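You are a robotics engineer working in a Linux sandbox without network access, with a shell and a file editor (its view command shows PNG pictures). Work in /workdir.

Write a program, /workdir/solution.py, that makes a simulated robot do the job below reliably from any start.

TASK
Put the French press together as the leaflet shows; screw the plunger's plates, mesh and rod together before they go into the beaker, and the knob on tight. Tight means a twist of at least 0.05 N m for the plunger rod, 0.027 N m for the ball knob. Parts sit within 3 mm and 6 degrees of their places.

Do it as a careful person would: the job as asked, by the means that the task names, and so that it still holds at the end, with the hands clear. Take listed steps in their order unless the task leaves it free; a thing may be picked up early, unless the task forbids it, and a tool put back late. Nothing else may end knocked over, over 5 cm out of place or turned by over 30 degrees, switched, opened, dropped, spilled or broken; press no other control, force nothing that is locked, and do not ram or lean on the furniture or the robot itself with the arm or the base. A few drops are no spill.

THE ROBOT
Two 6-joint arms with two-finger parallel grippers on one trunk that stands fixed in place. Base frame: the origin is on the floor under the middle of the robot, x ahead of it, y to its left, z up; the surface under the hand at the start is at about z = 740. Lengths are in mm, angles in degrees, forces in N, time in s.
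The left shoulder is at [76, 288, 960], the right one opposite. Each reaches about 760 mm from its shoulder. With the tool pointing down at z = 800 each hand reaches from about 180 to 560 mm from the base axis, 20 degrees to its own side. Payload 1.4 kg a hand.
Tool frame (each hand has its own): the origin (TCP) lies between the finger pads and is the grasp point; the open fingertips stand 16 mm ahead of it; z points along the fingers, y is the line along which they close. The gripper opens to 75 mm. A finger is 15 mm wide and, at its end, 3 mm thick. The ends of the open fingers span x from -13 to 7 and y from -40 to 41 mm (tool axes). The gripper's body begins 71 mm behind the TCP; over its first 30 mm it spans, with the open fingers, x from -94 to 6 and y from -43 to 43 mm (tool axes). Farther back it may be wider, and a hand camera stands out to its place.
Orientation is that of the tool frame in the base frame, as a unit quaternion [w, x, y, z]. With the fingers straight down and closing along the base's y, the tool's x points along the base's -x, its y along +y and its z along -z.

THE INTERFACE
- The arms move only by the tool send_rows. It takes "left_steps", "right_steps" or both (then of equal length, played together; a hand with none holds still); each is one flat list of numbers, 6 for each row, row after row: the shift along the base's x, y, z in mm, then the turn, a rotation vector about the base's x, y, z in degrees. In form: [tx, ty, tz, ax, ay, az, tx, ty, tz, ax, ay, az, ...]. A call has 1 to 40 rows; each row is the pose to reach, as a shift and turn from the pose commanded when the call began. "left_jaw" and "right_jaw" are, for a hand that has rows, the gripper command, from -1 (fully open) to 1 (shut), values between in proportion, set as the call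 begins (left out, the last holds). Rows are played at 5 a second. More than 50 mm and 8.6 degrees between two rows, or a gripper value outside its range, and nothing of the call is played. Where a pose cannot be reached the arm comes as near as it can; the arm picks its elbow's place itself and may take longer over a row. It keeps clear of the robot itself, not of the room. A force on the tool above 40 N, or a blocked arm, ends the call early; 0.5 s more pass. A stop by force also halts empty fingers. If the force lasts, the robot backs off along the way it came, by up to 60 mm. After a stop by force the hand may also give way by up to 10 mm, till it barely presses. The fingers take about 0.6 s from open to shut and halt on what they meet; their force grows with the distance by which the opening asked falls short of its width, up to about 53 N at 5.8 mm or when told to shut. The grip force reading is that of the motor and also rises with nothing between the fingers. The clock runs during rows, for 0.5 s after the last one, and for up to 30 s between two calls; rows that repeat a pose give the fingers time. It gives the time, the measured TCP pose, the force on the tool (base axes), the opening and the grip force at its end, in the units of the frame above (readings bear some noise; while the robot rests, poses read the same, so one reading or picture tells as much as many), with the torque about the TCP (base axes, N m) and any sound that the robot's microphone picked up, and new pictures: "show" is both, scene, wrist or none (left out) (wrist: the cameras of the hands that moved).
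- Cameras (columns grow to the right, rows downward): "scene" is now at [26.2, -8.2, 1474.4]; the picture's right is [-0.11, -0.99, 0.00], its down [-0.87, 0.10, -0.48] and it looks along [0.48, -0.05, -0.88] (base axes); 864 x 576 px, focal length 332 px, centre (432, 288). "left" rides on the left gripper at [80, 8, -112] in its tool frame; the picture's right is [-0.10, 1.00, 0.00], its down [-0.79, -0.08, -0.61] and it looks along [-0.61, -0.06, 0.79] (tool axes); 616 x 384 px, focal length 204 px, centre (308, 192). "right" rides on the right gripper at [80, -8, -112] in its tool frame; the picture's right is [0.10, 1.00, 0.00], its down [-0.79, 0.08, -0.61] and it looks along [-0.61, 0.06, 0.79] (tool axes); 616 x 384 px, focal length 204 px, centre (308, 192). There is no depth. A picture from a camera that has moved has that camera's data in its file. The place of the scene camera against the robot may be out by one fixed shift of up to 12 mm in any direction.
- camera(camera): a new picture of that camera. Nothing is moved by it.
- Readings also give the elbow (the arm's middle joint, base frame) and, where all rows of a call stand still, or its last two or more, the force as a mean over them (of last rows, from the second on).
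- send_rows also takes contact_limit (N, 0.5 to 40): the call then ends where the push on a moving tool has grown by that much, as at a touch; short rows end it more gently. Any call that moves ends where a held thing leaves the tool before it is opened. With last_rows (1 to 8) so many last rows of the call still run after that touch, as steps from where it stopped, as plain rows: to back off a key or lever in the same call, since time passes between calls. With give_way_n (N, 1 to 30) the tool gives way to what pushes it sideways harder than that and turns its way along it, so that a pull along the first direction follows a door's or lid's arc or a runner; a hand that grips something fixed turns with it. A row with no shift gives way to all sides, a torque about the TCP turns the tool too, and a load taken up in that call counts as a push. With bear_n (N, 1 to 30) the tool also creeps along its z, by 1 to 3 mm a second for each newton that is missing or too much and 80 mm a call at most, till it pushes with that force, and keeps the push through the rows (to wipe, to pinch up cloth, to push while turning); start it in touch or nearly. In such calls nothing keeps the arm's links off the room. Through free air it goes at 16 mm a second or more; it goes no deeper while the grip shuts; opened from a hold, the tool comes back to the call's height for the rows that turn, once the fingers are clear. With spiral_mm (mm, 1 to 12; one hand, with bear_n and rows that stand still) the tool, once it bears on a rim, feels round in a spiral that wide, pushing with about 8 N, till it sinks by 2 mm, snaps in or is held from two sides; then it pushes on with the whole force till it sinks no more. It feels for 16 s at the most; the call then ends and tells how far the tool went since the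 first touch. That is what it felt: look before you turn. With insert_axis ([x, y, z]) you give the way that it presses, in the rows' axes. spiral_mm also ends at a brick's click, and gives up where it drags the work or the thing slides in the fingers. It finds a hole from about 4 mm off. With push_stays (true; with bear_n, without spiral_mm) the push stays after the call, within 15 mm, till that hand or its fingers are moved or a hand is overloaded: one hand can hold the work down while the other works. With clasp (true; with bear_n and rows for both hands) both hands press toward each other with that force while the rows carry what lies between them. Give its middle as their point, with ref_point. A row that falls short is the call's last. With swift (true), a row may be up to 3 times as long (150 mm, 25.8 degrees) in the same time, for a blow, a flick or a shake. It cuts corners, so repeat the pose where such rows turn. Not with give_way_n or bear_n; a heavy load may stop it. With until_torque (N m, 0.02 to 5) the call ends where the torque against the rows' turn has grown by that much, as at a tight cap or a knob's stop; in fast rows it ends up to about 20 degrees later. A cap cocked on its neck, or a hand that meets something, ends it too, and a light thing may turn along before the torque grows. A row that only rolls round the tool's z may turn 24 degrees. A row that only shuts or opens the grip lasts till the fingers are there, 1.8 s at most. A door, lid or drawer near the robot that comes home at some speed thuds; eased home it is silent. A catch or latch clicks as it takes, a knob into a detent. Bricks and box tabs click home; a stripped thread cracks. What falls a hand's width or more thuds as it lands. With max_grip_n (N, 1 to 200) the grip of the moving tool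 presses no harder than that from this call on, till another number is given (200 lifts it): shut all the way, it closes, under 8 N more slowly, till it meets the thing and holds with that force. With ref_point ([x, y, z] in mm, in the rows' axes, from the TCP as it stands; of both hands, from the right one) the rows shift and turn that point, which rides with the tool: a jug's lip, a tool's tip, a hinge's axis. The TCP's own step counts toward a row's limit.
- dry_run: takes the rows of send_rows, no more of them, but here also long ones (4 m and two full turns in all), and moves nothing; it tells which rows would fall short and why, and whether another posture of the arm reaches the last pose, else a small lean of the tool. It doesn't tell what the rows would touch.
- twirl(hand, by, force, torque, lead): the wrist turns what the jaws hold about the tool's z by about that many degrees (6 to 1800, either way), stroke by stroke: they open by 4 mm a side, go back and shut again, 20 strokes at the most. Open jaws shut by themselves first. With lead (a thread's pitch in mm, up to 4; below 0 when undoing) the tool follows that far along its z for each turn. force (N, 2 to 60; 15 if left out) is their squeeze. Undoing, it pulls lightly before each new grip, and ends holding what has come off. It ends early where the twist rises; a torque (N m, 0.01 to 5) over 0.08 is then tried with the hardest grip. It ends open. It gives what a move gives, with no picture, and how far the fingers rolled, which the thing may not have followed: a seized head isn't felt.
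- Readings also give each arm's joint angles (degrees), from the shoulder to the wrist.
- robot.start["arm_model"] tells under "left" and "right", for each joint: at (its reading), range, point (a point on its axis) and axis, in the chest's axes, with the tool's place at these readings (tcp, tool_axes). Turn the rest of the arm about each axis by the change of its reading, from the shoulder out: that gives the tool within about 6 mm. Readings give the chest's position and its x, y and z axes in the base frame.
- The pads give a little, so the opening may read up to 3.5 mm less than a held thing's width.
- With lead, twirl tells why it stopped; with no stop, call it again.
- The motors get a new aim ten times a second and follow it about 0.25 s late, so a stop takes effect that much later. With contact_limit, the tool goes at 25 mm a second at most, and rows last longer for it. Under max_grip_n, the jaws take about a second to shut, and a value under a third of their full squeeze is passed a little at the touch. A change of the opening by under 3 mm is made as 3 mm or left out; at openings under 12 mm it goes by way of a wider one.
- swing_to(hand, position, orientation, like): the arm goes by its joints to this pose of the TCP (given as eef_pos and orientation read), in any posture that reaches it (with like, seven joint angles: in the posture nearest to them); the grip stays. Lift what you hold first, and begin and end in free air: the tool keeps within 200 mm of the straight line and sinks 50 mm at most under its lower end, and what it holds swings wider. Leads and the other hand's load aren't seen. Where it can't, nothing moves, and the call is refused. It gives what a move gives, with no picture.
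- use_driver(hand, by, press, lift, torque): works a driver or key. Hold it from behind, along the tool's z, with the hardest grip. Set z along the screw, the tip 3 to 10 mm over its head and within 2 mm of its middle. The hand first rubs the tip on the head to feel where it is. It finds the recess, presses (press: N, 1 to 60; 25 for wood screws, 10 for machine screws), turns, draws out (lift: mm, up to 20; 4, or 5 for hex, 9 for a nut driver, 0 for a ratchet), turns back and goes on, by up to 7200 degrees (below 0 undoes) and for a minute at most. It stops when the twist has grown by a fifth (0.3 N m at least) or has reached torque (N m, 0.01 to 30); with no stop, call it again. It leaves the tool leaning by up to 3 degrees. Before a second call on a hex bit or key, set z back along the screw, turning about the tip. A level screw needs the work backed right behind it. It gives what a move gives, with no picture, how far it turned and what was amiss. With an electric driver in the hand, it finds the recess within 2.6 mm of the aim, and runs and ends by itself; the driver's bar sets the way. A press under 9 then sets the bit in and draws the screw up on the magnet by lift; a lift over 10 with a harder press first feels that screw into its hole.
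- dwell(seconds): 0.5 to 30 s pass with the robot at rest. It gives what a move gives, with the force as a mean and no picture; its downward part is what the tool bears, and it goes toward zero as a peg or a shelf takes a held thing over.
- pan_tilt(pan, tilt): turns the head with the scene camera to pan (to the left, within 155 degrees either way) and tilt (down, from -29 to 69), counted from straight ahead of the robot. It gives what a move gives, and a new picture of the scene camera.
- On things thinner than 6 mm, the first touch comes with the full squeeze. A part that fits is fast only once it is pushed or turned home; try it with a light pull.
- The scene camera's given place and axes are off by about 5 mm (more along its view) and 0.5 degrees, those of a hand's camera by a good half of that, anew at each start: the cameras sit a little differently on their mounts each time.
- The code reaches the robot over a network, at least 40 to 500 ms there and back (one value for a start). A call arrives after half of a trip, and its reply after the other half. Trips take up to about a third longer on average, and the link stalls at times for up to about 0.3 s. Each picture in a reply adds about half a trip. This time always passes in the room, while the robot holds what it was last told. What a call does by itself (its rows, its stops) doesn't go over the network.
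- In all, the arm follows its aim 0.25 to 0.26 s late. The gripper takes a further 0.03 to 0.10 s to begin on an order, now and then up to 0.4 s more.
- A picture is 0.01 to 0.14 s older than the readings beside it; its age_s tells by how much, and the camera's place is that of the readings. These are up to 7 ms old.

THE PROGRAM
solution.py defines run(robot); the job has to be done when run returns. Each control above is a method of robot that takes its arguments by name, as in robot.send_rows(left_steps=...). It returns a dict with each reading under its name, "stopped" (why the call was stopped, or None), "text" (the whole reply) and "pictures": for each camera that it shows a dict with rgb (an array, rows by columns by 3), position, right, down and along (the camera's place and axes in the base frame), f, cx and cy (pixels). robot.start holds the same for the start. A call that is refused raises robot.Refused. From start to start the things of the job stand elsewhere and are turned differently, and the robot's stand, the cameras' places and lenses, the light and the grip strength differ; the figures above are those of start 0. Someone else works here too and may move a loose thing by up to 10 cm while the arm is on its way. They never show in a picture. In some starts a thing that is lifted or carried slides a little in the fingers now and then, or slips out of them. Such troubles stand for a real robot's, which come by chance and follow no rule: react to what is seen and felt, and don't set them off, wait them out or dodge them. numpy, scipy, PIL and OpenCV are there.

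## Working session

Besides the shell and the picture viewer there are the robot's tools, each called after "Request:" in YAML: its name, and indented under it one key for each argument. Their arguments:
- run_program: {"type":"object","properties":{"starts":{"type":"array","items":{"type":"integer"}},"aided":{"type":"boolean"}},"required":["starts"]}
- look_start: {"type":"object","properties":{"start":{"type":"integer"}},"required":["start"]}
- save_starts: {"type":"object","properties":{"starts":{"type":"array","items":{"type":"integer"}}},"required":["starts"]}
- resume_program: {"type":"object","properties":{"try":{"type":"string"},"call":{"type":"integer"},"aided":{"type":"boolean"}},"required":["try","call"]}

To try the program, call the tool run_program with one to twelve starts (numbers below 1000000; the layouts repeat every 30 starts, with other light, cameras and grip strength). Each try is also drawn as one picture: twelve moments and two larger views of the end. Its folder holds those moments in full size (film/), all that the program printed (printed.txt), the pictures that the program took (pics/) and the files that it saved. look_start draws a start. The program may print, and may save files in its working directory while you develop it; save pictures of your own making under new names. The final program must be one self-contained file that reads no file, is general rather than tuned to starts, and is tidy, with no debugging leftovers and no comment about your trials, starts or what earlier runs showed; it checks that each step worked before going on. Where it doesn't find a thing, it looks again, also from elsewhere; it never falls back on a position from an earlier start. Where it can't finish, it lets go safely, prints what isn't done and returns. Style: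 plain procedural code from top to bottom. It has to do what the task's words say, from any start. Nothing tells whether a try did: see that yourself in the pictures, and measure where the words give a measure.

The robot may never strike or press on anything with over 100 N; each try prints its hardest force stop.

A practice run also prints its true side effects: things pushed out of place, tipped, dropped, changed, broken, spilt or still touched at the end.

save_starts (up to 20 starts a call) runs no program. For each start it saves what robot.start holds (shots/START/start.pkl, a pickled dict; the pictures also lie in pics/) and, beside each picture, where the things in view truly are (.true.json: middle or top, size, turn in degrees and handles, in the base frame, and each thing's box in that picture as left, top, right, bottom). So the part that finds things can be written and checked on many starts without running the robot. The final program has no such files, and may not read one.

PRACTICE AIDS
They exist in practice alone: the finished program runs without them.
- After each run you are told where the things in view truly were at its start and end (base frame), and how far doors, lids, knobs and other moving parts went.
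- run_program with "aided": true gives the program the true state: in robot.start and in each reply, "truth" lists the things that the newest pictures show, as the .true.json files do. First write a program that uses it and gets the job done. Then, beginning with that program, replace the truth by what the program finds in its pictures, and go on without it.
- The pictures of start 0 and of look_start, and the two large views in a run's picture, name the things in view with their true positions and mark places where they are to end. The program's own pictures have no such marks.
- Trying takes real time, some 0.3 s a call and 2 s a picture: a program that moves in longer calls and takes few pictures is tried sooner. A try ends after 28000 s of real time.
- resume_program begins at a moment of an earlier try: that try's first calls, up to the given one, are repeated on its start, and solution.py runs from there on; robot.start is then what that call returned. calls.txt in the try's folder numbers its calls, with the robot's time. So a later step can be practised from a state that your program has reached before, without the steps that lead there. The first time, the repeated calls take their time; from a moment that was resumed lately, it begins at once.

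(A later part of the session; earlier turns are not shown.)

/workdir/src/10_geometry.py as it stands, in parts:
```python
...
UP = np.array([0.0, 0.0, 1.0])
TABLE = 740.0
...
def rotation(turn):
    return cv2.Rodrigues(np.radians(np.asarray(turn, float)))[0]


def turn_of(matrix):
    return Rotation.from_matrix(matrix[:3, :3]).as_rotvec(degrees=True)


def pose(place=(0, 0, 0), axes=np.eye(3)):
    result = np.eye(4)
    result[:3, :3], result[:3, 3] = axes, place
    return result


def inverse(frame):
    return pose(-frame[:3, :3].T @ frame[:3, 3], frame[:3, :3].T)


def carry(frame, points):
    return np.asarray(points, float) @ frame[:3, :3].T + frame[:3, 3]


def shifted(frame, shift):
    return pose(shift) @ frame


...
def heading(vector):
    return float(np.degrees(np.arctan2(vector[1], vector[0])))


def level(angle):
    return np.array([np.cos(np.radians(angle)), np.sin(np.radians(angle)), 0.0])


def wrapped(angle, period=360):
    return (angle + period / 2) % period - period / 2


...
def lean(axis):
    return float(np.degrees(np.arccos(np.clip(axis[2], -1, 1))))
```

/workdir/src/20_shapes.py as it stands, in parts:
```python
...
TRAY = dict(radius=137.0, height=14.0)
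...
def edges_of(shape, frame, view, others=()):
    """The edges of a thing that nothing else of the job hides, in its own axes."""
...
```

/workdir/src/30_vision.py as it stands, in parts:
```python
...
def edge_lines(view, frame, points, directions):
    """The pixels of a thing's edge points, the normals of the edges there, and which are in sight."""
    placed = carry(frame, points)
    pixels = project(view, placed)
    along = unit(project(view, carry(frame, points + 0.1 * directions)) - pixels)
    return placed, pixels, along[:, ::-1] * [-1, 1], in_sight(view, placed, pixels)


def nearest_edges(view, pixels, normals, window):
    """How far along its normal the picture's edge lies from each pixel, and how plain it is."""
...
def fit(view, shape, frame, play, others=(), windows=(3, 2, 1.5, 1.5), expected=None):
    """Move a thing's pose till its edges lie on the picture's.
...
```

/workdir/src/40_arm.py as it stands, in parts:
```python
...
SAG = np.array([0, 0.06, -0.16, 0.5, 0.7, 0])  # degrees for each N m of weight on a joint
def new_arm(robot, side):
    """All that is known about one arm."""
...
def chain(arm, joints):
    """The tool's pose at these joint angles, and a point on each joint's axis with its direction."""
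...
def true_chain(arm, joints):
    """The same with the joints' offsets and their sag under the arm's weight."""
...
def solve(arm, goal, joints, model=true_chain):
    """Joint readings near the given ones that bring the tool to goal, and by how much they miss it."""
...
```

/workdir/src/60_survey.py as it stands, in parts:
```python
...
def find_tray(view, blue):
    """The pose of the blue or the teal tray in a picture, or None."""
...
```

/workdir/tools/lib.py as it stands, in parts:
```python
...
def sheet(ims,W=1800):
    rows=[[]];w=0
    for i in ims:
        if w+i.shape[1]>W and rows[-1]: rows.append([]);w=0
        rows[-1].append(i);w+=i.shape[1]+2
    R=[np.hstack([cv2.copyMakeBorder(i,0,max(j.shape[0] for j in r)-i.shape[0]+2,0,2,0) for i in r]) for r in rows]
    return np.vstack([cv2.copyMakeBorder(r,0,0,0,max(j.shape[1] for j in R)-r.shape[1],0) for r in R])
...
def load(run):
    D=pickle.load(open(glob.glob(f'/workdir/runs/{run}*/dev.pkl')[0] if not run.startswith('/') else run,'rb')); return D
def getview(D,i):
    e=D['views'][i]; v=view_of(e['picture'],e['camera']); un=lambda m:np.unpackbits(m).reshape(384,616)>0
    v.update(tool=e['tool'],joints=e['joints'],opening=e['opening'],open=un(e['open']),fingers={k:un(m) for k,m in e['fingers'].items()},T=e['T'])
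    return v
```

```bash
cd /workdir; cat > /tmp/t3.py <<'E'
exec(open('/workdir/tools/lib.py').read())
OUT={}
for s in (25,11,18,22,9,12):
    D=load(f'010_start{s}')
    class R: start=D['start']
    for side,blue in (('right',False),('left',True)):
        arm=new_arm(R,side); arm['mount']=D['mount'][side]; S=[]
        for i,tag in D['tags'].items():
            if D['views'][i]['side']!=side: continue
            v=getview(D,i); v['camera']=v['tool']@arm['mount']@arm['given_mount']
            for b in (True,False):
                f=find_tray(v,b)
                if f is not None:
                    f,m,n=fit(v,TRAY,f,[30]*3+[8]*3,windows=(2,1.5))
                    if m>.9: S.append((tag,b==blue,v['joints'],inverse(v['camera'])@f,n))
        arm.pop('robot'); OUT[s,side]=(arm,S,D['T']['blue tray' if blue else 'teal tray']['centre'],D['T']['teal tray' if blue else 'blue tray']['centre'])
        print(s,side,[(t[0],t[1],t[4]) for t in S])
pickle.dump(OUT,open('/tmp/sight.pkl','wb'))
E
python3 /tmp/t3.py | cut -c1-330 | sed "s/True/T/g;s/False/F/g;s/[' ]//g"
cat > /tmp/t4.py <<'E'
exec(open('/workdir/tools/lib.py').read())
OUT=pickle.load(open('/tmp/sight.pkl','rb')); SAG0=SAG.copy(); tc=true_chain
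def model(arm,j,x):
    global SAG
    arm['offsets']=x[:6]; SAG=SAG0*(1+x[13])
    tool=tc(arm,j)[0]
    return shifted(tool,x[9:12]+x[12]*level(-arm['sign']*j[0]))
def fit3(arm,S,c,sg):
    def misses(x):
        r=[]
        for _,_,j,seen,_ in S:
            tool=model(arm,j,x); seen=tool@arm['mount']@arm['given_mount']@seen
            r+=[(seen[:3,3]-[*x[6:8],TABLE]),seen[:2,2]/.004,[wrapped(heading(seen[:2,0])-x[8],90)/.3],(tool-chain(arm,j)[0])[:3,3]/8]
        return np.concatenate(r+[x[:6]/4,x[9:]/sg])
    h=heading((model(arm,S[0][2],np.zeros(14))@arm['given_mount']@S[0][3])[:2,0])
    return least_squares(misses,np.r_[np.zeros(6),c[:2],h,np.zeros(5)],max_nfev=15,loss='soft_l1').x
e=1e-3
M={'plain':[e,e,e,e,e],'xy':[50,50,e,e,e],'rad':[e,e,e,50,e],'xy+sag':[50,50,e,e,.5],'all':[50,50,10,20,.5]}
for use in (('cal','far','low'),None):
  for name,sg in M.items():
    EE=[];XX=[];OT=[]
    for (s,side),(arm,S,c,c2) in OUT.items():
        own=[t for t in S if t[1]]
        x=fit3(arm,[t for t in own if use is None or t[0] in use],c,np.array(sg)); t=pose([*x[6:8],TABLE],rotation(UP*x[8]))
        XX.append(np.r_[x[:6],x[9:],x[6:8]-c[:2]])
        for tag,o,j,seen,n in S:
            tool=model(arm,j,x); f=tool@arm['mount']@arm['given_mount']@seen
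            if o:
                f=f@pose(axes=rotation(UP*90*round((x[8]-heading(f[:2,0]))/90)))
                EE.append(np.r_[carry(t@inverse(f),tool[:3,3])-tool[:3,3],turn_of(t@inverse(f))])
            else: OT.append(np.r_[f[:3,3]-[*c2[:2],740],lean(f[:3,2])])
    EE=np.array(EE); print(use,name,'rms',np.sqrt((EE**2).mean(0)),'maxz',abs(EE[:,2]).max().round(1),'other',np.sqrt((np.array(OT)**2).mean(0)))
    if use is None and name in('xy','all'): print(np.array(XX).round(1))
E
python3 /tmp/t4.py
```

```text
25right[(cal,F,122),(cal,T,153),(cal,F,151),(cal,T,147),(cal,T,157),(far,T,129),(near,F,169),(near,T,132),(low,F,114),(near,F,167),(near,T,132),(ballknob,T,159),(copperlid,T,163),(spot2,F,174),(spot2,T,
25left[(cal,T,168),(cal,F,154),(cal,T,157),(cal,F,144),(cal,T,154),(far,T,124),(near,T,133),(near,F,145),(low,F,151),(near,T,131),(near,F,142),(meshdisc,T,102),(springplate,T,110),(spot,F,156),(spot2,T,
11right[(cal,F,179),(cal,T,144),(cal,T,147),(near,F,176),(near,T,137),(low,F,120),(near,F,173),(near,T,134),(ballknob,F,99),(ballknob,T,159),(copperlid,T,165),(spot,T,159),(spot2,F,111),(frame,F,172)]
11left[(cal,T,135),(cal,F,166),(cal,T,158),(cal,T,152),(near,T,134),(near,F,180),(low,F,139),(near,T,130),(near,F,180),(bottomplate,T,128),(spot,F,139),(spot2,T,180),(frame,F,180)]
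18right[(cal,F,118),(cal,T,139),(cal,T,152),(cal,T,156),(far,T,118),(near,F,143),(near,T,136),(low,F,96),(low,T,109),(near,F,141),(near,T,133),(ballknob,T,158),(copperlid,T,163),(spot2,F,139),(frame,F,
18left[(cal,T,143),(cal,F,180),(cal,T,159),(cal,F,108),(cal,T,158),(far,F,127),(near,T,137),(near,F,179),(near,T,135),(near,F,176),(meshdisc,T,105),(springplate,T,106),(bottomplate,T,127),(spot2,T,155)]
22right[(cal,F,131),(cal,T,155),(cal,F,180),(cal,T,150),(cal,T,160),(far,T,126),(near,F,112),(near,T,137),(near,F,113),(near,T,134),(ballknob,T,143),(copperlid,T,163),(spot,F,146),(spot2,F,150),(spot2,T
22left[(cal,T,140),(cal,T,157),(cal,T,156),(far,T,142),(far,F,180),(near,T,136),(near,T,137),(meshdisc,T,113),(springplate,T,108),(bottomplate,T,113),(spot2,T,127),(spot2,F,180),(frame,F,157)]
9right[(cal,F,105),(cal,T,145),(cal,F,180),(cal,T,155),(far,T,131),(near,F,132),(near,T,135),(near,F,129),(near,T,133),(ballknob,T,133),(copperlid,T,140),(spot,F,127),(spot2,F,142),(spot2,T,180),(frame,Fal
9left[(cal,T,138),(cal,F,180),(cal,T,156),(cal,F,110),(cal,T,154),(far,T,118),(far,F,147),(near,T,133),(near,F,149),(low,F,156),(near,T,130),(near,F,146),(meshdisc,T,110),(springplate,T,104),(bottomplate,
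12right[(cal,F,119),(cal,T,138),(cal,F,180),(cal,T,140),(cal,T,157),(far,T,127),(near,F,127),(near,T,133),(near,F,129),(near,T,131),(ballknob,T,118),(copperlid,T,165),(spot,F,134),(spot2,F,151),(spot2,T
12left[(cal,T,133),(cal,F,125),(cal,T,155),(cal,F,128),(cal,T,157),(far,T,105),(near,T,135),(near,T,132),(bottomplate,T,118),(spot2,T,168),(spot2,F,180),(frame,F,180)]
('cal', 'far', 'low') plain rms [3.32 3.34 2.07 0.57 0.47 0.21] maxz 9.4 other [12.47 14.52  5.57  1.24]
('cal', 'far', 'low') xy rms [2.82 3.37 1.94 0.55 0.42 0.21] maxz 6.0 other [ 9.67 15.16  5.13  1.15]
('cal', 'far', 'low') rad rms [2.94 3.6  1.87 0.55 0.42 0.21] maxz 5.7 other [10.04 15.76  4.93  1.15]
('cal', 'far', 'low') xy+sag rms [3.5  3.14 1.68 0.58 0.57 0.21] maxz 6.1 other [11.   15.7   5.65  1.35]
('cal', 'far', 'low') all rms [3.51 3.48 1.82 0.58 0.57 0.21] maxz 5.7 other [10.95 15.17  5.65  1.34]
None plain rms [2.77 3.16 1.76 0.56 0.44 0.21] maxz 8.7 other [12.31 15.07  4.72  1.07]
None xy rms [2.44 2.92 1.46 0.56 0.41 0.21] maxz 5.7 other [ 6.69 16.09  4.55  1.08]
[[  1.2  -1.3   1.4   2.7   2.1  -0.3  13.7   2.3  -0.    0.   -0.    1.6   4.6]
 [  1.3  -2.9   2.5  -5.3   1.4  -0.4  -8.5   2.1   0.   -0.    0.    7.3  -0.6]
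 [ -0.1  -1.    1.5   4.7  -0.2  -3.6  16.7   4.2  -0.   -0.    0.   -0.6   3.5]
 [  0.4  -0.9   0.9   1.8   1.   -0.    7.4  -1.6  -0.    0.    0.    3.   -0.9]
 [ -0.1  -1.7   1.4   0.2   0.9  -0.    2.9   3.2  -0.   -0.    0.    2.7   1.5]
 [  0.   -0.9   0.4   0.1   0.9  -0.3  -2.3  -1.9  -0.    0.    0.    1.4  -0.2]
 [ -1.3  -0.5  -0.2   1.9  -4.1  -0.5   2.6  -6.    0.    0.   -0.    1.3  -0.8]
 [  0.5  -0.6   0.7   3.2   1.2   1.5  11.6  -5.6  -0.    0.   -0.    0.1  -7.5]
 [ -0.7  -0.9   0.5  -0.3  -1.7   0.9  -3.   -2.2  -0.    0.   -0.    2.9  -0.8]
 [  0.1  -1.    1.    2.9  -0.1   0.9  12.5  -3.5  -0.    0.   -0.    0.5  -7.4]
 [ -0.4  -1.2   0.5  -3.1  -0.2  -6.  -12.5   8.5  -0.    0.   -0.    4.3   3.1]
 [  0.6   0.    0.5   3.1   1.8   1.4  10.1  -6.7  -0.   -0.   -0.   -0.9  -8.3]]
None rad rms [2.47 3.24 1.61 0.55 0.41 0.21] maxz 5.8 other [11.05 15.67  4.64  1.08]
None xy+sag rms [2.44 2.95 1.48 0.56 0.41 0.21] maxz 6.7 other [ 6.67 16.05  4.48  1.08]
None all rms [2.36 2.59 1.54 0.55 0.39 0.21] maxz 8.1 other [ 6.37 15.99  4.61  1.08]
[[  1.1  -1.5   1.3   3.    2.1  -0.4  12.2   2.3  -1.1   2.4  -0.1   1.7   4.8]
 [  1.2  -3.9   4.3  -5.3   1.3  -0.4  -5.5   1.2  -1.2  -4.2   1.6   5.2  -0.4]
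 [ -0.1  -1.3   1.7   4.8  -0.2  -3.5  16.4   4.   -1.2  -1.7   0.3  -2.9   2.8]
 [  0.4  -2.3   2.2   2.1   1.1  -0.2   5.7  -2.   -4.1   6.    0.6   3.   -1. ]
 [ -0.1  -1.8   1.4   0.4   0.9  -0.    5.2   3.2  -1.   -2.3   0.2   2.8   1.6]
 [ -0.1  -2.4   1.8   0.4   1.   -0.8 -14.1   0.1  -3.4  16.    0.9   1.6   0.1]
 [ -1.3  -0.3  -0.1   1.6  -4.1  -0.5   2.   -6.    1.7   0.5  -0.2   1.2  -0.7]
 [  0.4  -0.6   0.1   3.7   1.2   1.4  10.7  -5.8  -2.2   0.4  -0.1   0.1  -7.5]
 [ -0.8  -1.3  -0.1   0.7  -1.7   0.8  -4.9  -1.4  -4.7   2.9   0.1   3.   -0.7]
 [  0.   -1.    0.5   3.4  -0.1   0.9  10.6  -3.6  -2.1   1.9  -0.1   0.5  -7.3]
 [ -0.4  -1.    0.4  -3.2  -0.2  -6.  -13.    8.7   0.4   0.3  -0.2   4.3   3.1]
 [  0.7   0.1  -1.1   4.6   1.8   1.5  17.1 -10.2  -6.6  -7.9  -0.2  -0.6  -8.6]]
```

```bash
cd /workdir; cat > /tmp/t5.py <<'E'
exec(open('/tmp/t4.py').read().split("e=1e-3")[0])
e=1e-3
for key in [(25,'left'),(11,'right'),(12,'right'),(18,'left'),(22,'right')]:
    arm,S,c,c2=OUT[key]; own=[t for t in S if t[1]]
    x=fit3(arm,own,c,np.array([50,50,e,e,e])); t=pose([*x[6:8],TABLE],rotation(UP*x[8])); print(key,x)
    for tag,o,j,seen,n in own:
        tool=model(arm,j,x); f=tool@arm['mount']@arm['given_mount']@seen
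        f=f@pose(axes=rotation(UP*90*round((x[8]-heading(f[:2,0]))/90)))
        print('  %-14s'%tag,n,j.round(0),carry(t@inverse(f),tool[:3,3])-tool[:3,3],turn_of(t@inverse(f)))
E
python3 /tmp/t5.py
```

```text
(25, 'left') [  1.28  -2.87   2.51  -5.29   1.41  -0.4  407.32 194.37  -0.72  -8.47   2.08   0.    -0.     0.  ]
  cal            168 [ 18.   5. 106.  69.  90.  -0.] [-0.91 -1.03  0.03] [ 0.21 -0.12  0.15]
  cal            157 [23. 14. 95. 77. 89. 30.] [-0.88  0.   -0.69] [-0.06 -0.16  0.03]
  cal            154 [  7.  15.  94.  77.  89. -29.] [2.47 0.71 0.22] [-0.16  0.35 -0.24]
  far            124 [15. 34. 67. 78. 88.  0.] [ 0.24  0.7  -3.83] [0.09 0.04 0.11]
  near           133 [ 16.   4. 107.  75.  89.   0.] [-1.22 -1.08  0.57] [ 0.17 -0.28  0.16]
  near           131 [ 15.   4. 108.  75.  89.   0.] [-1.73 -1.99  0.48] [ 0.24 -0.23  0.05]
  mesh disc      102 [ 8. 46. 79. 61. 89.  0.] [-1.29  0.89 -4.43] [-0.17  0.12 -0.13]
  spring plate   110 [20. 51. 68. 65. 89.  0.] [-8.53  6.24  4.67] [-0.05  0.35 -0.16]
  spot2          113 [50. 43. 53. 78. 98. 39.] [-3.03 -6.19 -1.5 ] [ 0.36  0.24 -0.  ]
(11, 'right') [  -0.11   -0.97    1.46    4.67   -0.24   -3.6   549.39 -251.51   89.93   16.73    4.18   -0.     -0.      0.  ]
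  cal            144 [ 6. 35. 65. 79. 90.  0.] [ 0.42 -1.82  0.44] [ 0.34 -0.26 -0.12]
  cal            147 [10. 37. 61. 78. 89. 38.] [ 1.18 -1.22  2.22] [ 0.26  0.44 -0.08]
  near           137 [ 5. 24. 82. 69. 89.  3.] [-1.43  0.38 -0.63] [ 0.1  -0.13 -0.01]
  near           134 [ 4. 24. 83. 69. 89.  3.] [-1.01 -0.63 -0.89] [ 0.23 -0.23 -0.  ]
  ball knob      159 [11. 55. 58. 62. 89.  3.] [ 0.98  0.47 -0.97] [-0.24  0.13  0.04]
  copper lid     165 [-1. 51. 49. 75. 89.  3.] [-1.14  0.52 -2.83] [ 0.67 -0.12 -0.04]
  spot           159 [41. 31. 70. 74. 89.  3.] [-3.05 -2.34 -1.31] [-0.58 -0.66  0.31]
(12, 'right') [  -0.37   -1.17    0.55   -3.15   -0.23   -6.04  397.33 -385.87   91.4   -12.53    8.54   -0.      0.     -0.  ]
  cal            138 [-17.   1. 113.  67.  90.   0.] [-2.39 -2.99  0.04] [ 0.61 -0.03 -0.02]
  cal            140 [-24.  11.  99.  74.  90. -30.] [-0.57 -1.32 -1.99] [ 0.69 -0.19  0.07]
  cal            157 [-6. 11. 99. 74. 90. 33.] [ 2.79 -1.07  2.15] [-0.12  0.64 -0.27]
  far            127 [-14.  33.  69.  78.  91.   6.] [ 0.38 -1.44 -0.48] [ 0.52 -0.19  0.11]
  near           133 [-15.  -0. 112.  72.  91.   5.] [-2.19 -2.88  0.6 ] [ 0.43 -0.04  0.15]
  near           131 [-14.  -1. 113.  72.  91.   5.] [-2.18 -3.45  0.3 ] [ 0.41 -0.11  0.08]
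  ball knob      118 [ -9.  25. 113.  46.  91.   5.] [ 0.26  0.97 -0.64] [-0.28 -0.21  0.03]
  copper lid     165 [-26.  25.  96.  63.  91.   5.] [ 0.52 -0.75 -1.99] [ 0.54 -0.06 -0.02]
  spot2          144 [38. 35. 66. 83. 91. 41.] [ 2.48  7.71 -2.9 ] [-1.59 -0.14 -0.19]
(18, 'left') [  0.04  -0.89   0.36   0.13   0.86  -0.26 451.41 194.77   0.39  -2.27  -1.9   -0.     0.     0.  ]
  cal            143 [13. 14. 96. 70. 90.  1.] [-3.02  0.07 -1.9 ] [ 0.04 -0.82  0.15]
  cal            159 [21. 21. 84. 76. 89. 30.] [ 0.62 -1.12  1.67] [0.23 0.06 0.09]
  cal            158 [  7.  21.  86.  75.  89. -31.] [1.11 4.83 0.5 ] [-1.    0.28 -0.33]
  near           137 [ 15.  10. 101.  70.  89.   1.] [-4.22 -1.41 -2.7 ] [ 0.26 -1.    0.07]
  near           135 [ 15.  10. 101.  70.  89.   0.] [-4.42 -0.48 -3.27] [ 0.1  -0.97  0.08]
  mesh disc      105 [ 8. 55. 59. 67. 89.  1.] [ 2.08  0.67 -0.4 ] [-0.17  0.44 -0.15]
  spring plate   106 [19. 62. 46. 73. 89.  1.] [ 2.27  0.53 -0.56] [-0.22  0.13 -0.09]
  bottom plate   127 [ 9. 35. 97. 48. 89.  1.] [ 0.11 -0.09 -0.97] [-0.2  -0.27 -0.19]
  spot2          155 [50. 42. 52. 77. 97. 39.] [  2.27 -16.37  -0.55] [1.6  0.53 0.43]
(22, 'right') [  -1.28   -0.5    -0.18    1.92   -4.07   -0.46  373.32 -359.83    6.69    2.63   -5.99    0.      0.     -0.  ]
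  cal            155 [-10.  -3. 113.  70.  90.  -0.] [-0.13 -2.67  0.52] [ 0.32  0.12 -0.14]
  cal            150 [-18.  -0. 110.  69.  94. -29.] [-0.6  -0.52 -1.13] [ 0.33 -0.25  0.05]
  cal            160 [  1.   0. 110.  69.  94.  29.] [1.85 0.38 1.16] [-0.28  0.53 -0.25]
  far            126 [-8. 24. 81. 73. 94.  1.] [ 1.5  -2.14 -0.14] [ 0.58 -0.28  0.15]
  near           137 [ -8. -11. 121.  69.  94.   1.] [-2.32 -2.13  0.2 ] [ 0.25 -0.08  0.05]
  near           134 [ -8. -11. 122.  68.  94.   1.] [-2.11 -2.05  0.12] [ 0.29 -0.16  0.21]
  ball knob      143 [ -1.  17. 123.  39.  94.   0.] [-0.7   1.15 -1.02] [-0.5  -0.42 -0.01]
  copper lid     163 [-20.  16. 106.  57.  94.   0.] [ 0.83 -0.06 -2.39] [ 0.7  -0.    0.14]
  spot2          118 [41. 31. 70. 78. 94. 36.] [ 6.22  8.48 -5.69] [-1.73  0.06 -0.3 ]
```

```bash
cd /workdir; cat > /tmp/t6.py <<'E'
exec(open('/workdir/tools/lib.py').read())
OUT={}
for s in (25,11,18,22,9,12):
    D=load(f'010_start{s}')
    class R: start=D['start']
    for side,blue in (('right',False),('left',True)):
        arm=new_arm(R,side); arm['mount']=D['mount'][side]; S=[]
        for i,tag in D['tags'].items():
            if D['views'][i]['side']!=side: continue
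            v=getview(D,i); v['camera']=v['tool']@arm['mount']@arm['given_mount']
            for b in (True,False):
                f=find_tray(v,b)
                if f is not None:
                    f,m,n=fit(v,TRAY,f,[30]*3+[8]*3,windows=(2,1.5))
                    if m>.9:
                        T=D['T']['blue tray' if b else 'teal tray']
                        f=f@pose(axes=rotation(UP*90*round((T['yaw']-heading(f[:2,0]))/90)))
                        P,Dr=edges_of(TRAY,f,v); _,px,nr,seen=edge_lines(v,f,P,Dr); P,px,nr=P[seen],px[seen],nr[seen]
                        o,pl=nearest_edges(v,px,nr,1.5); k=(pl>.5)&(abs(o)<1)
                        S.append(dict(i=i,tag=tag,blue=b,j=v['joints'],P=P[k],px=(px+nr*o[:,None])[k],nr=nr[k],f=v['f'],c=v['centre'],o=o[k]))
        arm.pop('robot'); OUT[s,side]=(arm,S,D['T'])
pickle.dump(OUT,open('/tmp/edges.pkl','wb'))
E
python3 /tmp/t6.py; cat > /tmp/t7.py <<'E'
exec(open('/workdir/tools/lib.py').read())
OUT=pickle.load(open('/tmp/edges.pkl','rb')); SAG0=SAG.copy()
# x: 0:6 offsets, 6:9 shift, 9:12 mount t, 12:15 mount r, 15 f%, 16 k1%, 17 sag, 18:21 blue, 21:24 teal, 24 near-edge inset, 25 top z, 26,27 cx cy
def res(x,arm,S,T,per=None):
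    global SAG
    arm['offsets']=x[:6]; SAG=SAG0*(1+x[17]); r=[]; cache={}
    for e in S:
        if e['i'] not in cache: cache[e['i']]=shifted(true_chain(arm,e['j'])[0],x[6:9])@arm['mount']@arm['given_mount']@pose(x[9:12],rotation(x[12:15]))
        t=T['blue tray' if e['blue'] else 'teal tray']; d=x[18:21] if e['blue'] else x[21:24]
        P=e['P'][::4].copy(); low=P[:,2]<1; P[low,:2]*=1-x[24]/100; P[~low,2]+=x[25]
        L=carry(inverse(cache[e['i']])@pose([t['centre'][0]+d[0],t['centre'][1]+d[1],740],rotation(UP*(t['yaw']+d[2]))),P)
        u=L[:,:2]/L[:,2:]; u=u*(1+x[16]/100*(u**2).sum(1,keepdims=True))
        r.append(((u*e['f']*(1+x[15]/100)+e['c']+x[26:28]-e['px'][::4])*e['nr'][::4]).sum(1))
    return r if per else np.concatenate(r)
e=1e-3
base=np.r_[[4]*6,e,e,e,[e]*6,e,e,e,[.1]*6,e,e,e,e]
def W(**k):
    s=base.copy()
    for n,v in k.items(): s[dict(shift=slice(6,9),mt=slice(9,12),mr=slice(12,15),f=15,k=16,sag=17,tray=slice(24,26),c=slice(26,28))[n]]=v
    return s
if __name__=='__main__':
  for key,(arm,S,T) in OUT.items():
    print(key,'f',S[0]['f'],'single-view rms',np.sqrt(np.mean(np.concatenate([e['o'] for e in S])**2)).round(2)); x=np.zeros(28)
    for name,sg in (('plain',W()),('mount',W(mt=3,mr=1)),('+lens',W(mt=3,mr=1,f=3,k=3)),('+all',W(mt=3,mr=1,f=3,k=3,shift=10,sag=.5,tray=2))):
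        free=sg>2e-3
        def F(y):
            x[free]=y; return np.r_[res(x,arm,S,T),y/sg[free]]
        x[free]=least_squares(F,x[free].copy(),max_nfev=10).x
        r=res(x,arm,S,T); print('  %-6s rms %.2f'%(name,np.sqrt(np.mean(r**2))),*([x[:6].round(1),x[6:9].round(0),x[9:15].round(1),x[15:18],x[24:26].round(1)] if name[0]=='+' else []))
E
python3 /tmp/t7.py
```

```text
(25, 'right') f 203.6 single-view rms 0.13
  plain  rms 1.72
  mount  rms 1.34
  +lens  rms 1.31 [ 0.  -0.7 -0.7  4.3  2.1  0.2] [0. 0. 0.] [ 3.2  1.2  4.9 -0.2  0.  -1. ] [ 2.34 -0.53  0.  ] [0. 0.]
  +all   rms 0.46 [ 1.4 -0.9  1.   3.7  2.9 -0.1] [18.  1. -7.] [-2.  -0.  -2.8 -0.2  0.3  0.8] [0.3  0.37 0.24] [ 1.1 -4.5]
(25, 'left') f 203.6 single-view rms 0.1
  plain  rms 2.37
  mount  rms 1.47
  +lens  rms 1.19 [ 1.4 -2.8  4.7 -6.6  1.6 -0.2] [0. 0. 0.] [ -0.3 -13.9 -28.   -2.   -0.3  -0.4] [5.19 0.02 0.  ] [0. 0.]
  +all   rms 0.92 [ 0.3 -1.4  3.4 -7.3  0.8 -0.1] [-15.   3.   6.] [ -3.4  -5.5 -16.2  -0.7  -0.1   0.8] [4.19 0.12 0.03] [-0.3 -4.2]
(11, 'right') f 203.6 single-view rms 0.13
  plain  rms 3.23
  mount  rms 2.34
  +lens  rms 1.94 [-2.6  0.7  2.5  1.8 -3.3 -1.6] [0. 0. 0.] [13.8 25.5  6.9  1.7 -1.3 -5.5] [-4.21 -0.72  0.  ] [0. 0.]
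  +all   rms 0.63 [ 0.4  0.   0.5  6.3 -0.6 -3. ] [ 29.  -1. -11.] [ 0.5 -0.9 -9.6 -1.1 -0.4 -0.7] [ 0.26  0.15 -0.08] [ 1.2 -4. ]
(11, 'left') f 203.6 single-view rms 0.11
  plain  rms 1.62
  mount  rms 1.25
  +lens  rms 1.23 [-1.4  0.4  0.2  1.6 -0.5  0.2] [0. 0. 0.] [-8.3  8.6  1.7  0.8  0.2  2.6] [-0.76 -0.29  0.  ] [0. 0.]
  +all   rms 0.50 [ 0.1 -1.3  2.4  2.1  0.2 -0.1] [17.  1. -3.] [-2.3  0.7 -1.2 -0.4  0.1  0.7] [0.15 0.21 0.58] [ 2.9 -2.3]
(18, 'right') f 203.6 single-view rms 0.17
  plain  rms 1.22
  mount  rms 1.09
  +lens  rms 1.04 [ 0.1 -1.  -1.1  2.8  1.   1.1] [0. 0. 0.] [ 3.7 -9.8  4.9 -1.1 -0.2 -1.2] [ 0.91 -0.81  0.  ] [0. 0.]
  +all   rms 0.55 [ 0.4 -1.7  1.1  1.4  1.   0.7] [ 6. -2. -8.] [ 1.8  1.1 -0.7 -0.5 -0.1 -0.5] [-0.11 -0.13  0.33] [ 2.1 -3.1]
(18, 'left') f 203.6 single-view rms 0.17
  plain  rms 1.19
  mount  rms 1.16
  +lens  rms 1.11 [ 0.5 -1.9  0.6  0.4  1.2 -0.1] [0. 0. 0.] [-0.9 -8.5  1.  -0.5 -0.1  0.1] [ 1.62 -0.57  0.  ] [0. 0.]
  +all   rms 0.52 [ 0.2  1.1 -1.1 -0.4  0.9 -0.3] [-5.  1.  1.] [-0.6  2.9  0.9 -0.  -0.1  0.2] [ 0.01 -0.11 -1.26] [ 2.  -3.6]
(22, 'right') f 203.6 single-view rms 0.14
  plain  rms 1.50
  mount  rms 1.34
  +lens  rms 1.28 [-1.1 -0.  -2.5  4.4 -3.3 -0.2] [0. 0. 0.] [ -0.3 -11.9  -1.8  -1.4  -0.3  -0.1] [ 3.62 -0.5   0.  ] [0. 0.]
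  +all   rms 0.41 [-0.7 -0.1  1.   1.3 -3.5 -0.4] [10. -3. -5.] [-1.9  0.8 -2.2 -0.3 -0.2  0.3] [-0.9   0.58 -0.02] [ 0.9 -6.5]
(22, 'left') f 203.6 single-view rms 0.11
  plain  rms 1.85
  mount  rms 1.49
  +lens  rms 1.42 [-1.   1.2  0.2  2.   0.4  0.9] [0. 0. 0.] [-1.6 17.3  2.4  1.6  0.4  0.8] [-1.78 -0.36  0.  ] [0. 0.]
  +all   rms 0.60 [ 0.2  0.9 -0.6  4.   0.9  1.1] [ 20.  -3. -12.] [  0.4   0.2 -11.3  -0.6   0.2  -0.1] [ 0.05  0.2  -0.96] [ 0.3 -4.4]
(9, 'right') f 203.6 single-view rms 0.13
  plain  rms 1.15
  mount  rms 0.96
  +lens  rms 0.92 [-0.3 -0.9 -1.   1.7 -1.4  0.6] [0. 0. 0.] [ -1.8 -12.1   0.7  -1.   -0.3   0.5] [ 1.56 -0.26  0.  ] [0. 0.]
  +all   rms 0.44 [-0.1  0.1 -0.2  0.4 -1.3  0.6] [ 2. -1. -5.] [-2.8 -2.4 -3.1 -0.4 -0.1  0.8] [-0.13  0.21 -0.34] [ 0.4 -5.7]
(9, 'left') f 203.6 single-view rms 0.13
  plain  rms 1.92
  mount  rms 1.51
  +lens  rms 1.44 [-1.6  0.3  1.3  1.5 -1.   0.8] [0. 0. 0.] [-2.7 16.6  2.3  1.2  0.4  1.2] [-1.12 -0.68  0.  ] [0. 0.]
  +all   rms 0.55 [-0.7 -0.   0.4  3.4 -0.9  1.4] [19.  2. -8.] [-3.3  0.6 -6.9 -0.4 -0.   0.8] [ 0.34  0.31 -0.54] [ 0.6 -4.8]
(12, 'right') f 203.6 single-view rms 0.13
  plain  rms 1.73
  mount  rms 1.23
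  +lens  rms 1.21 [ 1.4 -2.3  1.2 -2.   1.4 -5.2] [0. 0. 0.] [ -3.6 -17.3  -4.1  -1.5   0.5   1.4] [ 1.31 -0.07  0.  ] [0. 0.]
  +all   rms 0.39 [ 0.1 -0.3  0.4 -2.6  0.5 -5.4] [-10.   6.  -5.] [-1.2  0.4 -1.  -0.5  0.2  0.1] [-0.68  0.16 -0.03] [ 1.  -5.5]
(12, 'left') f 203.6 single-view rms 0.12
  plain  rms 1.67
  mount  rms 1.25
  +lens  rms 1.22 [-0.5  2.3 -1.6  3.8  1.4  0.9] [0. 0. 0.] [-0.1  9.6  4.   0.2  0.3  0.3] [-1.4   0.29  0.  ] [0. 0.]
  +all   rms 0.73 [ 0.  -0.4  0.7  4.4  1.   1.4] [15.  1. -9.] [-1.9  3.9 -3.1 -0.3  0.1  0.6] [0.93 0.5  0.75] [ 1.9 -2.8]
```

```bash
cd /workdir; cat > /tmp/t8.py <<'E'
exec(open('/workdir/tools/lib.py').read())
ims=[]
for s,tag,side in ((25,'low','left'),(18,'low','right')):
    D=load(f'010_start{s}')
    i=[i for i,t in D['tags'].items() if t==tag and D['views'][i]['side']==side][0]
    im=np.asarray(D['views'][i]['picture']['rgb'])[::-1,::-1,::-1]; im=(255*(im/255.)**.7).astype(np.uint8)
    ims.append(cv2.resize(im[60:330],None,fx=2.9,fy=2.9,interpolation=cv2.INTER_CUBIC))
cv2.imwrite('view/a.png',sheet(ims))
E
python3 /tmp/t8.py
```

```text
(no output)
```

View /workdir/view/a.png

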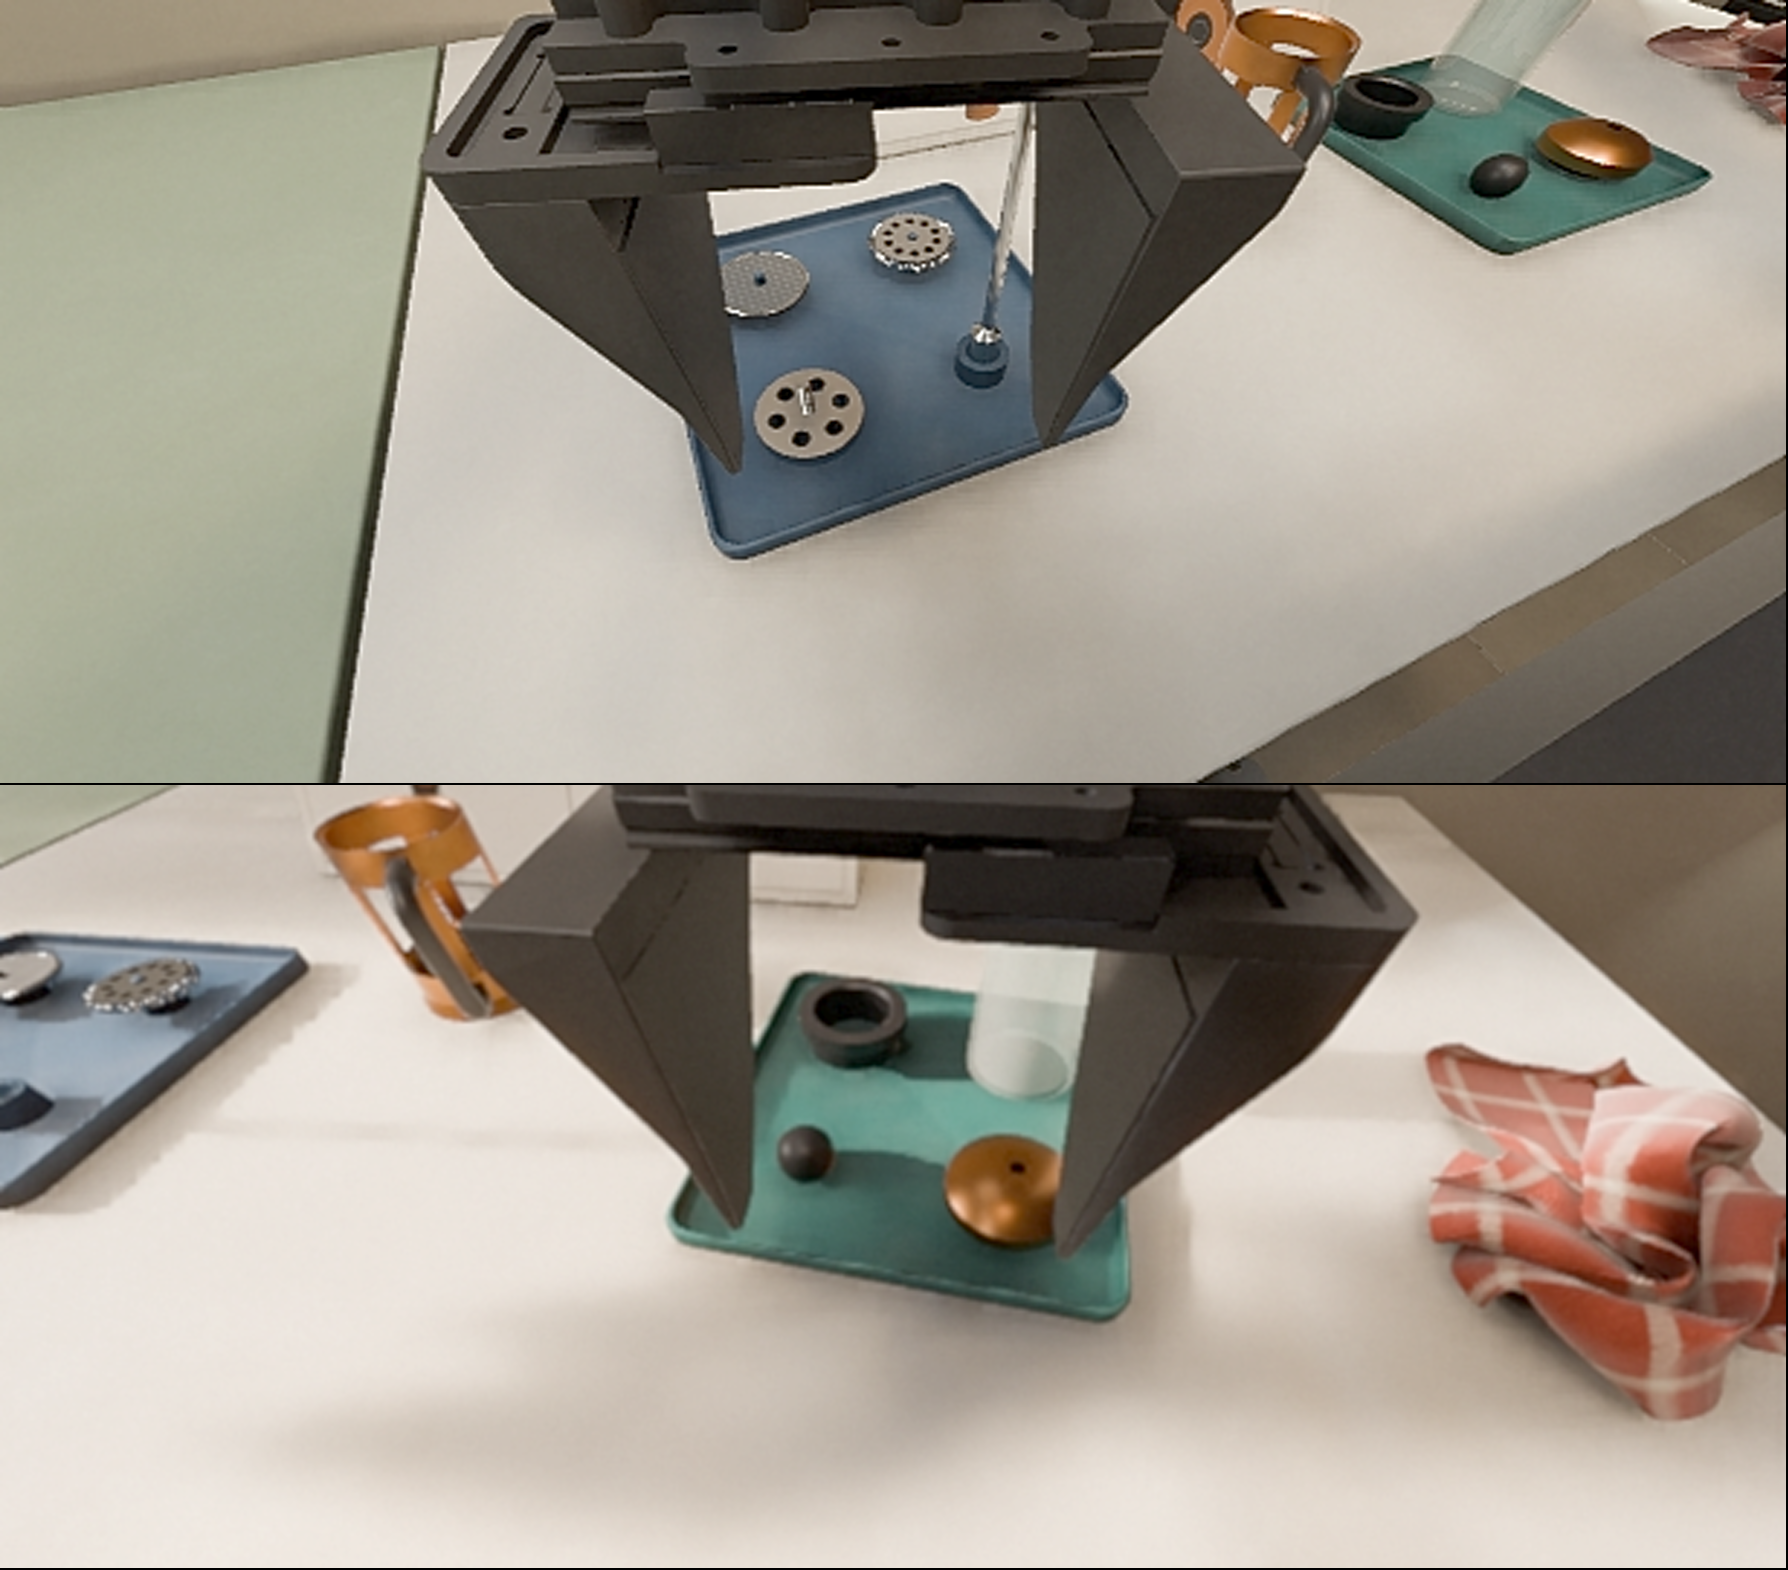

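```bash
cd /workdir; cat > /tmp/t9.py <<'E'
exec(open('/workdir/tools/lib.py').read())
OUT=pickle.load(open('/tmp/edges.pkl','rb')); SAG0=SAG.copy()
KN=np.array([-75,-50,-25,0,25,50,75.])
# x: 0:6 offsets, 6:9 shift, 9:12 mount t, 12:15 mount r, 15 sag, 16:19 blue, 19:22 teal ; g: profile(7), px bias, f%, radial shift ratio
def res(x,g,arm,S,T):
    global SAG
    arm['offsets']=x[:6]; SAG=SAG0*(1+x[15]); r=[]; cache={}
    for e in S:
        if e['i'] not in cache: cache[e['i']]=shifted(true_chain(arm,e['j'])[0],x[6:9]+x[22]*level(-arm['sign']*e['j'][0]))@arm['mount']@arm['given_mount']@pose(x[9:12],rotation(x[12:15]))
        t=T['blue tray' if e['blue'] else 'teal tray']; d=x[16:19] if e['blue'] else x[19:22]
        M=inverse(cache[e['i']])@pose([t['centre'][0]+d[0],t['centre'][1]+d[1],740],rotation(UP*(t['yaw']+d[2])))
        P=e['P'][::5]; eye=inverse(M)[:3,3]; n=np.round(P*[1,1,0]/199.)
        phi=np.arctan2(((eye-P)*n).sum(1),eye[2]-P[:,2]); w=np.interp(np.degrees(phi),KN,g[:7])+g[7]*np.linalg.norm(eye-P,axis=1)/204
        P=P+w[:,None]*(n*np.cos(phi)[:,None]-UP*np.sin(phi)[:,None])
        L=carry(M,P); u=L[:,:2]/L[:,2:]; u=u*(1+g[9]/100*(u**2).sum(1,keepdims=True))
        r.append(((u*e['f']*(1+g[8]/100)+e['c']-e['px'][::5])*e['nr'][::5]).sum(1))
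    return np.concatenate(r)
def solve_all(sx,sg,its=6):
    X={k:np.zeros(23) for k in OUT}; g=np.zeros(10); K=list(OUT); N=23*len(K)+10
    for it in range(its):
        H=np.zeros((N,N)); b=np.zeros(N); R=[]
        for a,k in enumerate(K):
            x=X[k]; r=res(x,g,*OUT[k]); R.append(r)
            J=[(res(x+np.eye(23)[i]*.01,g,*OUT[k])-r)/.01 if sx[i]>2e-3 else 0*r for i in range(23)]+[(res(x,g+np.eye(10)[i]*.01,*OUT[k])-r)/.01 if sg[i]>2e-3 else 0*r for i in range(10)]
            J=np.array(J).T; w=1/(1+(r/(1 if it>2 else 5))**2); idx=np.r_[23*a:23*a+23,N-10:N]
            H[np.ix_(idx,idx)]+=J.T*w@J; b[idx]+=J.T@(w*r)
        p=1/np.r_[np.tile(sx,len(K)),sg]**2; cur=np.r_[np.concatenate([X[k] for k in K]),g]
        cur=cur-np.linalg.solve(H+np.diag(p),b+p*cur)
        for a,k in enumerate(K): X[k]=cur[23*a:23*a+23]
        g=cur[-10:]
    return X,g,np.array([np.median(abs(r)) for r in R])
e=1e-3
if __name__=='__main__':
  for name,sx,sg in (('offsets only',np.r_[[4]*6,e,e,e,[e]*6,e,[.1]*6,e],np.r_[[3]*7,1,e,e]),
                   ('shift',np.r_[[4]*6,20,20,10,[e]*6,e,[.1]*6,e],np.r_[[3]*7,1,e,e]),
                   ('radial',np.r_[[4]*6,e,e,10,[e]*6,e,[.1]*6,20],np.r_[[3]*7,1,e,e]),
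                   ('all',np.r_[[4]*6,20,20,10,[.3]*3,[.1]*3,.1,[.1]*6,20],np.r_[[3]*7,1,1,1])):
    X,g,m=solve_all(sx,sg); print(name,'med',m.mean().round(3),m,'\n g',g)
    if name in('all','shift'): print(np.array([np.r_[x[:16],x[22]] for x in X.values()]).round(1))
E
time python3 /tmp/t9.py
```

```text
offsets only med 0.765 [0.9  1.07 1.22 0.71 0.28 0.3  0.68 1.08 0.4  0.86 0.77 0.9 ] 
 g [ 0.29 -2.54 -1.79  1.22 -1.89 -3.62  1.91  0.03  0.    0.  ]
shift med 0.411 [0.34 0.32 0.68 0.38 0.31 0.28 0.38 0.45 0.33 0.46 0.31 0.68] 
 g [-0.73 -2.98 -1.54 -0.19 -1.67 -1.91  2.13 -0.1   0.    0.  ]
[[  0.8  -0.6   1.2   3.    2.3  -0.1  16.2   1.2  -2.4   0.    0.    0.    0.    0.    0.    0.    0. ]
 [  0.2  -0.7   1.8  -6.2   1.2  -0.7 -19.9  -1.7   4.9   0.    0.    0.    0.    0.    0.    0.    0. ]
 [  0.4   1.1   0.3   5.6  -0.2  -3.3  25.5  -1.9   6.1   0.    0.    0.    0.    0.    0.    0.    0. ]
 [  0.1   0.3   1.    2.    0.7  -0.6  12.8  -1.4   4.1   0.    0.    0.    0.    0.    0.    0.    0. ]
 [  0.5  -0.6   0.7   0.7   1.2   0.5   4.1  -0.4  -0.9   0.    0.    0.    0.    0.    0.    0.    0. ]
 [  0.2  -0.7   0.8  -0.3   0.7  -0.5   0.1  -0.6  -1.6   0.    0.    0.    0.    0.    0.    0.    0. ]
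 [ -0.9  -0.5   1.2   1.1  -3.6  -0.1   9.1  -5.3   0.4   0.    0.    0.    0.    0.    0.    0.    0. ]
 [  0.1   0.1   0.8   3.4   0.8   1.3  17.5  -0.4  -0.6   0.    0.    0.    0.    0.    0.    0.    0. ]
 [ -0.7  -0.6   0.6   0.1  -1.7   0.8   0.9  -2.3  -2.    0.    0.    0.    0.    0.    0.    0.    0. ]
 [ -0.5  -0.1   1.2   2.9  -0.5   0.8  17.    0.1   1.9   0.    0.    0.    0.    0.    0.    0.    0. ]
 [ -0.2  -0.4   0.7  -3.    0.2  -5.7 -10.    5.2   1.    0.    0.    0.    0.    0.    0.    0.    0. ]
 [  0.3   1.2  -0.2   4.    1.4   1.4  17.3  -1.2   1.5   0.    0.    0.    0.    0.    0.    0.    0. ]]
radial med 0.538 [0.59 0.55 0.73 0.4  0.29 0.3  0.56 0.65 0.35 0.67 0.45 0.91] 
 g [-1.04 -3.57 -1.97  0.68 -1.04 -1.63  3.32 -0.13  0.    0.  ]
all med 0.356 [0.31 0.32 0.51 0.33 0.27 0.23 0.27 0.44 0.27 0.43 0.26 0.63] 
 g [-0.71 -2.09 -1.09 -0.05 -1.9  -2.13  1.76 -0.18 -0.29  0.24]
[[  1.   -0.6   1.2   3.    2.5   0.1  16.7   0.5  -1.5   0.    0.1   0.   -0.    0.1   0.1   0.    0. ]
 [  0.3  -0.7   1.6  -6.    1.2  -0.6 -18.4  -2.2   4.    0.1   0.2   0.1  -0.    0.    0.   -0.   -1.9]
 [  0.5   0.7   0.1   5.8  -0.2  -3.2  28.9  -1.4   1.7   0.    0.1  -0.5  -0.2  -0.1  -0.1   0.2  -5.8]
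 [  0.2   0.1   1.    2.    0.7  -0.4  15.3  -1.    3.   -0.1   0.   -0.   -0.2  -0.    0.    0.1  -3.2]
 [  0.7  -0.6   0.5   0.8   1.3   0.6   7.1  -1.2  -2.2   0.1   0.2   0.1  -0.2   0.    0.    0.   -4.4]
 [  0.2  -0.5   0.9  -0.2   0.9  -0.4  -2.1   0.5   0.8  -0.1   0.1   0.1  -0.1  -0.1  -0.   -0.    3.6]
 [ -0.8  -0.3   0.9   1.2  -3.6  -0.2   9.2  -4.5   0.2  -0.4  -0.   -0.   -0.1  -0.2  -0.   -0.   -1.8]
 [  0.1   0.1   0.8   3.3   0.8   1.3  18.6  -0.8   0.7   0.   -0.1  -0.2   0.    0.    0.   -0.   -0.6]
 [ -0.6  -0.5   0.7   0.1  -1.7   0.8   0.3  -2.4  -0.9  -0.2  -0.   -0.   -0.1  -0.1   0.    0.    1.3]
 [ -0.5  -0.3   1.4   3.   -0.5   0.9  17.5   0.1   1.6  -0.2   0.   -0.3  -0.1  -0.    0.    0.1   0.3]
 [ -0.1  -0.3   0.5  -2.7   0.3  -5.7 -10.4   5.3  -0.1  -0.1   0.1   0.   -0.2   0.    0.    0.   -0.5]
 [  0.3   1.1  -0.4   4.3   1.5   1.5  16.5  -1.5  -0.7  -0.1   0.3   0.2  -0.3  -0.    0.    0.   -0.6]]
real	0m47.399s
user	0m47.493s
sys	0m0.092s
```

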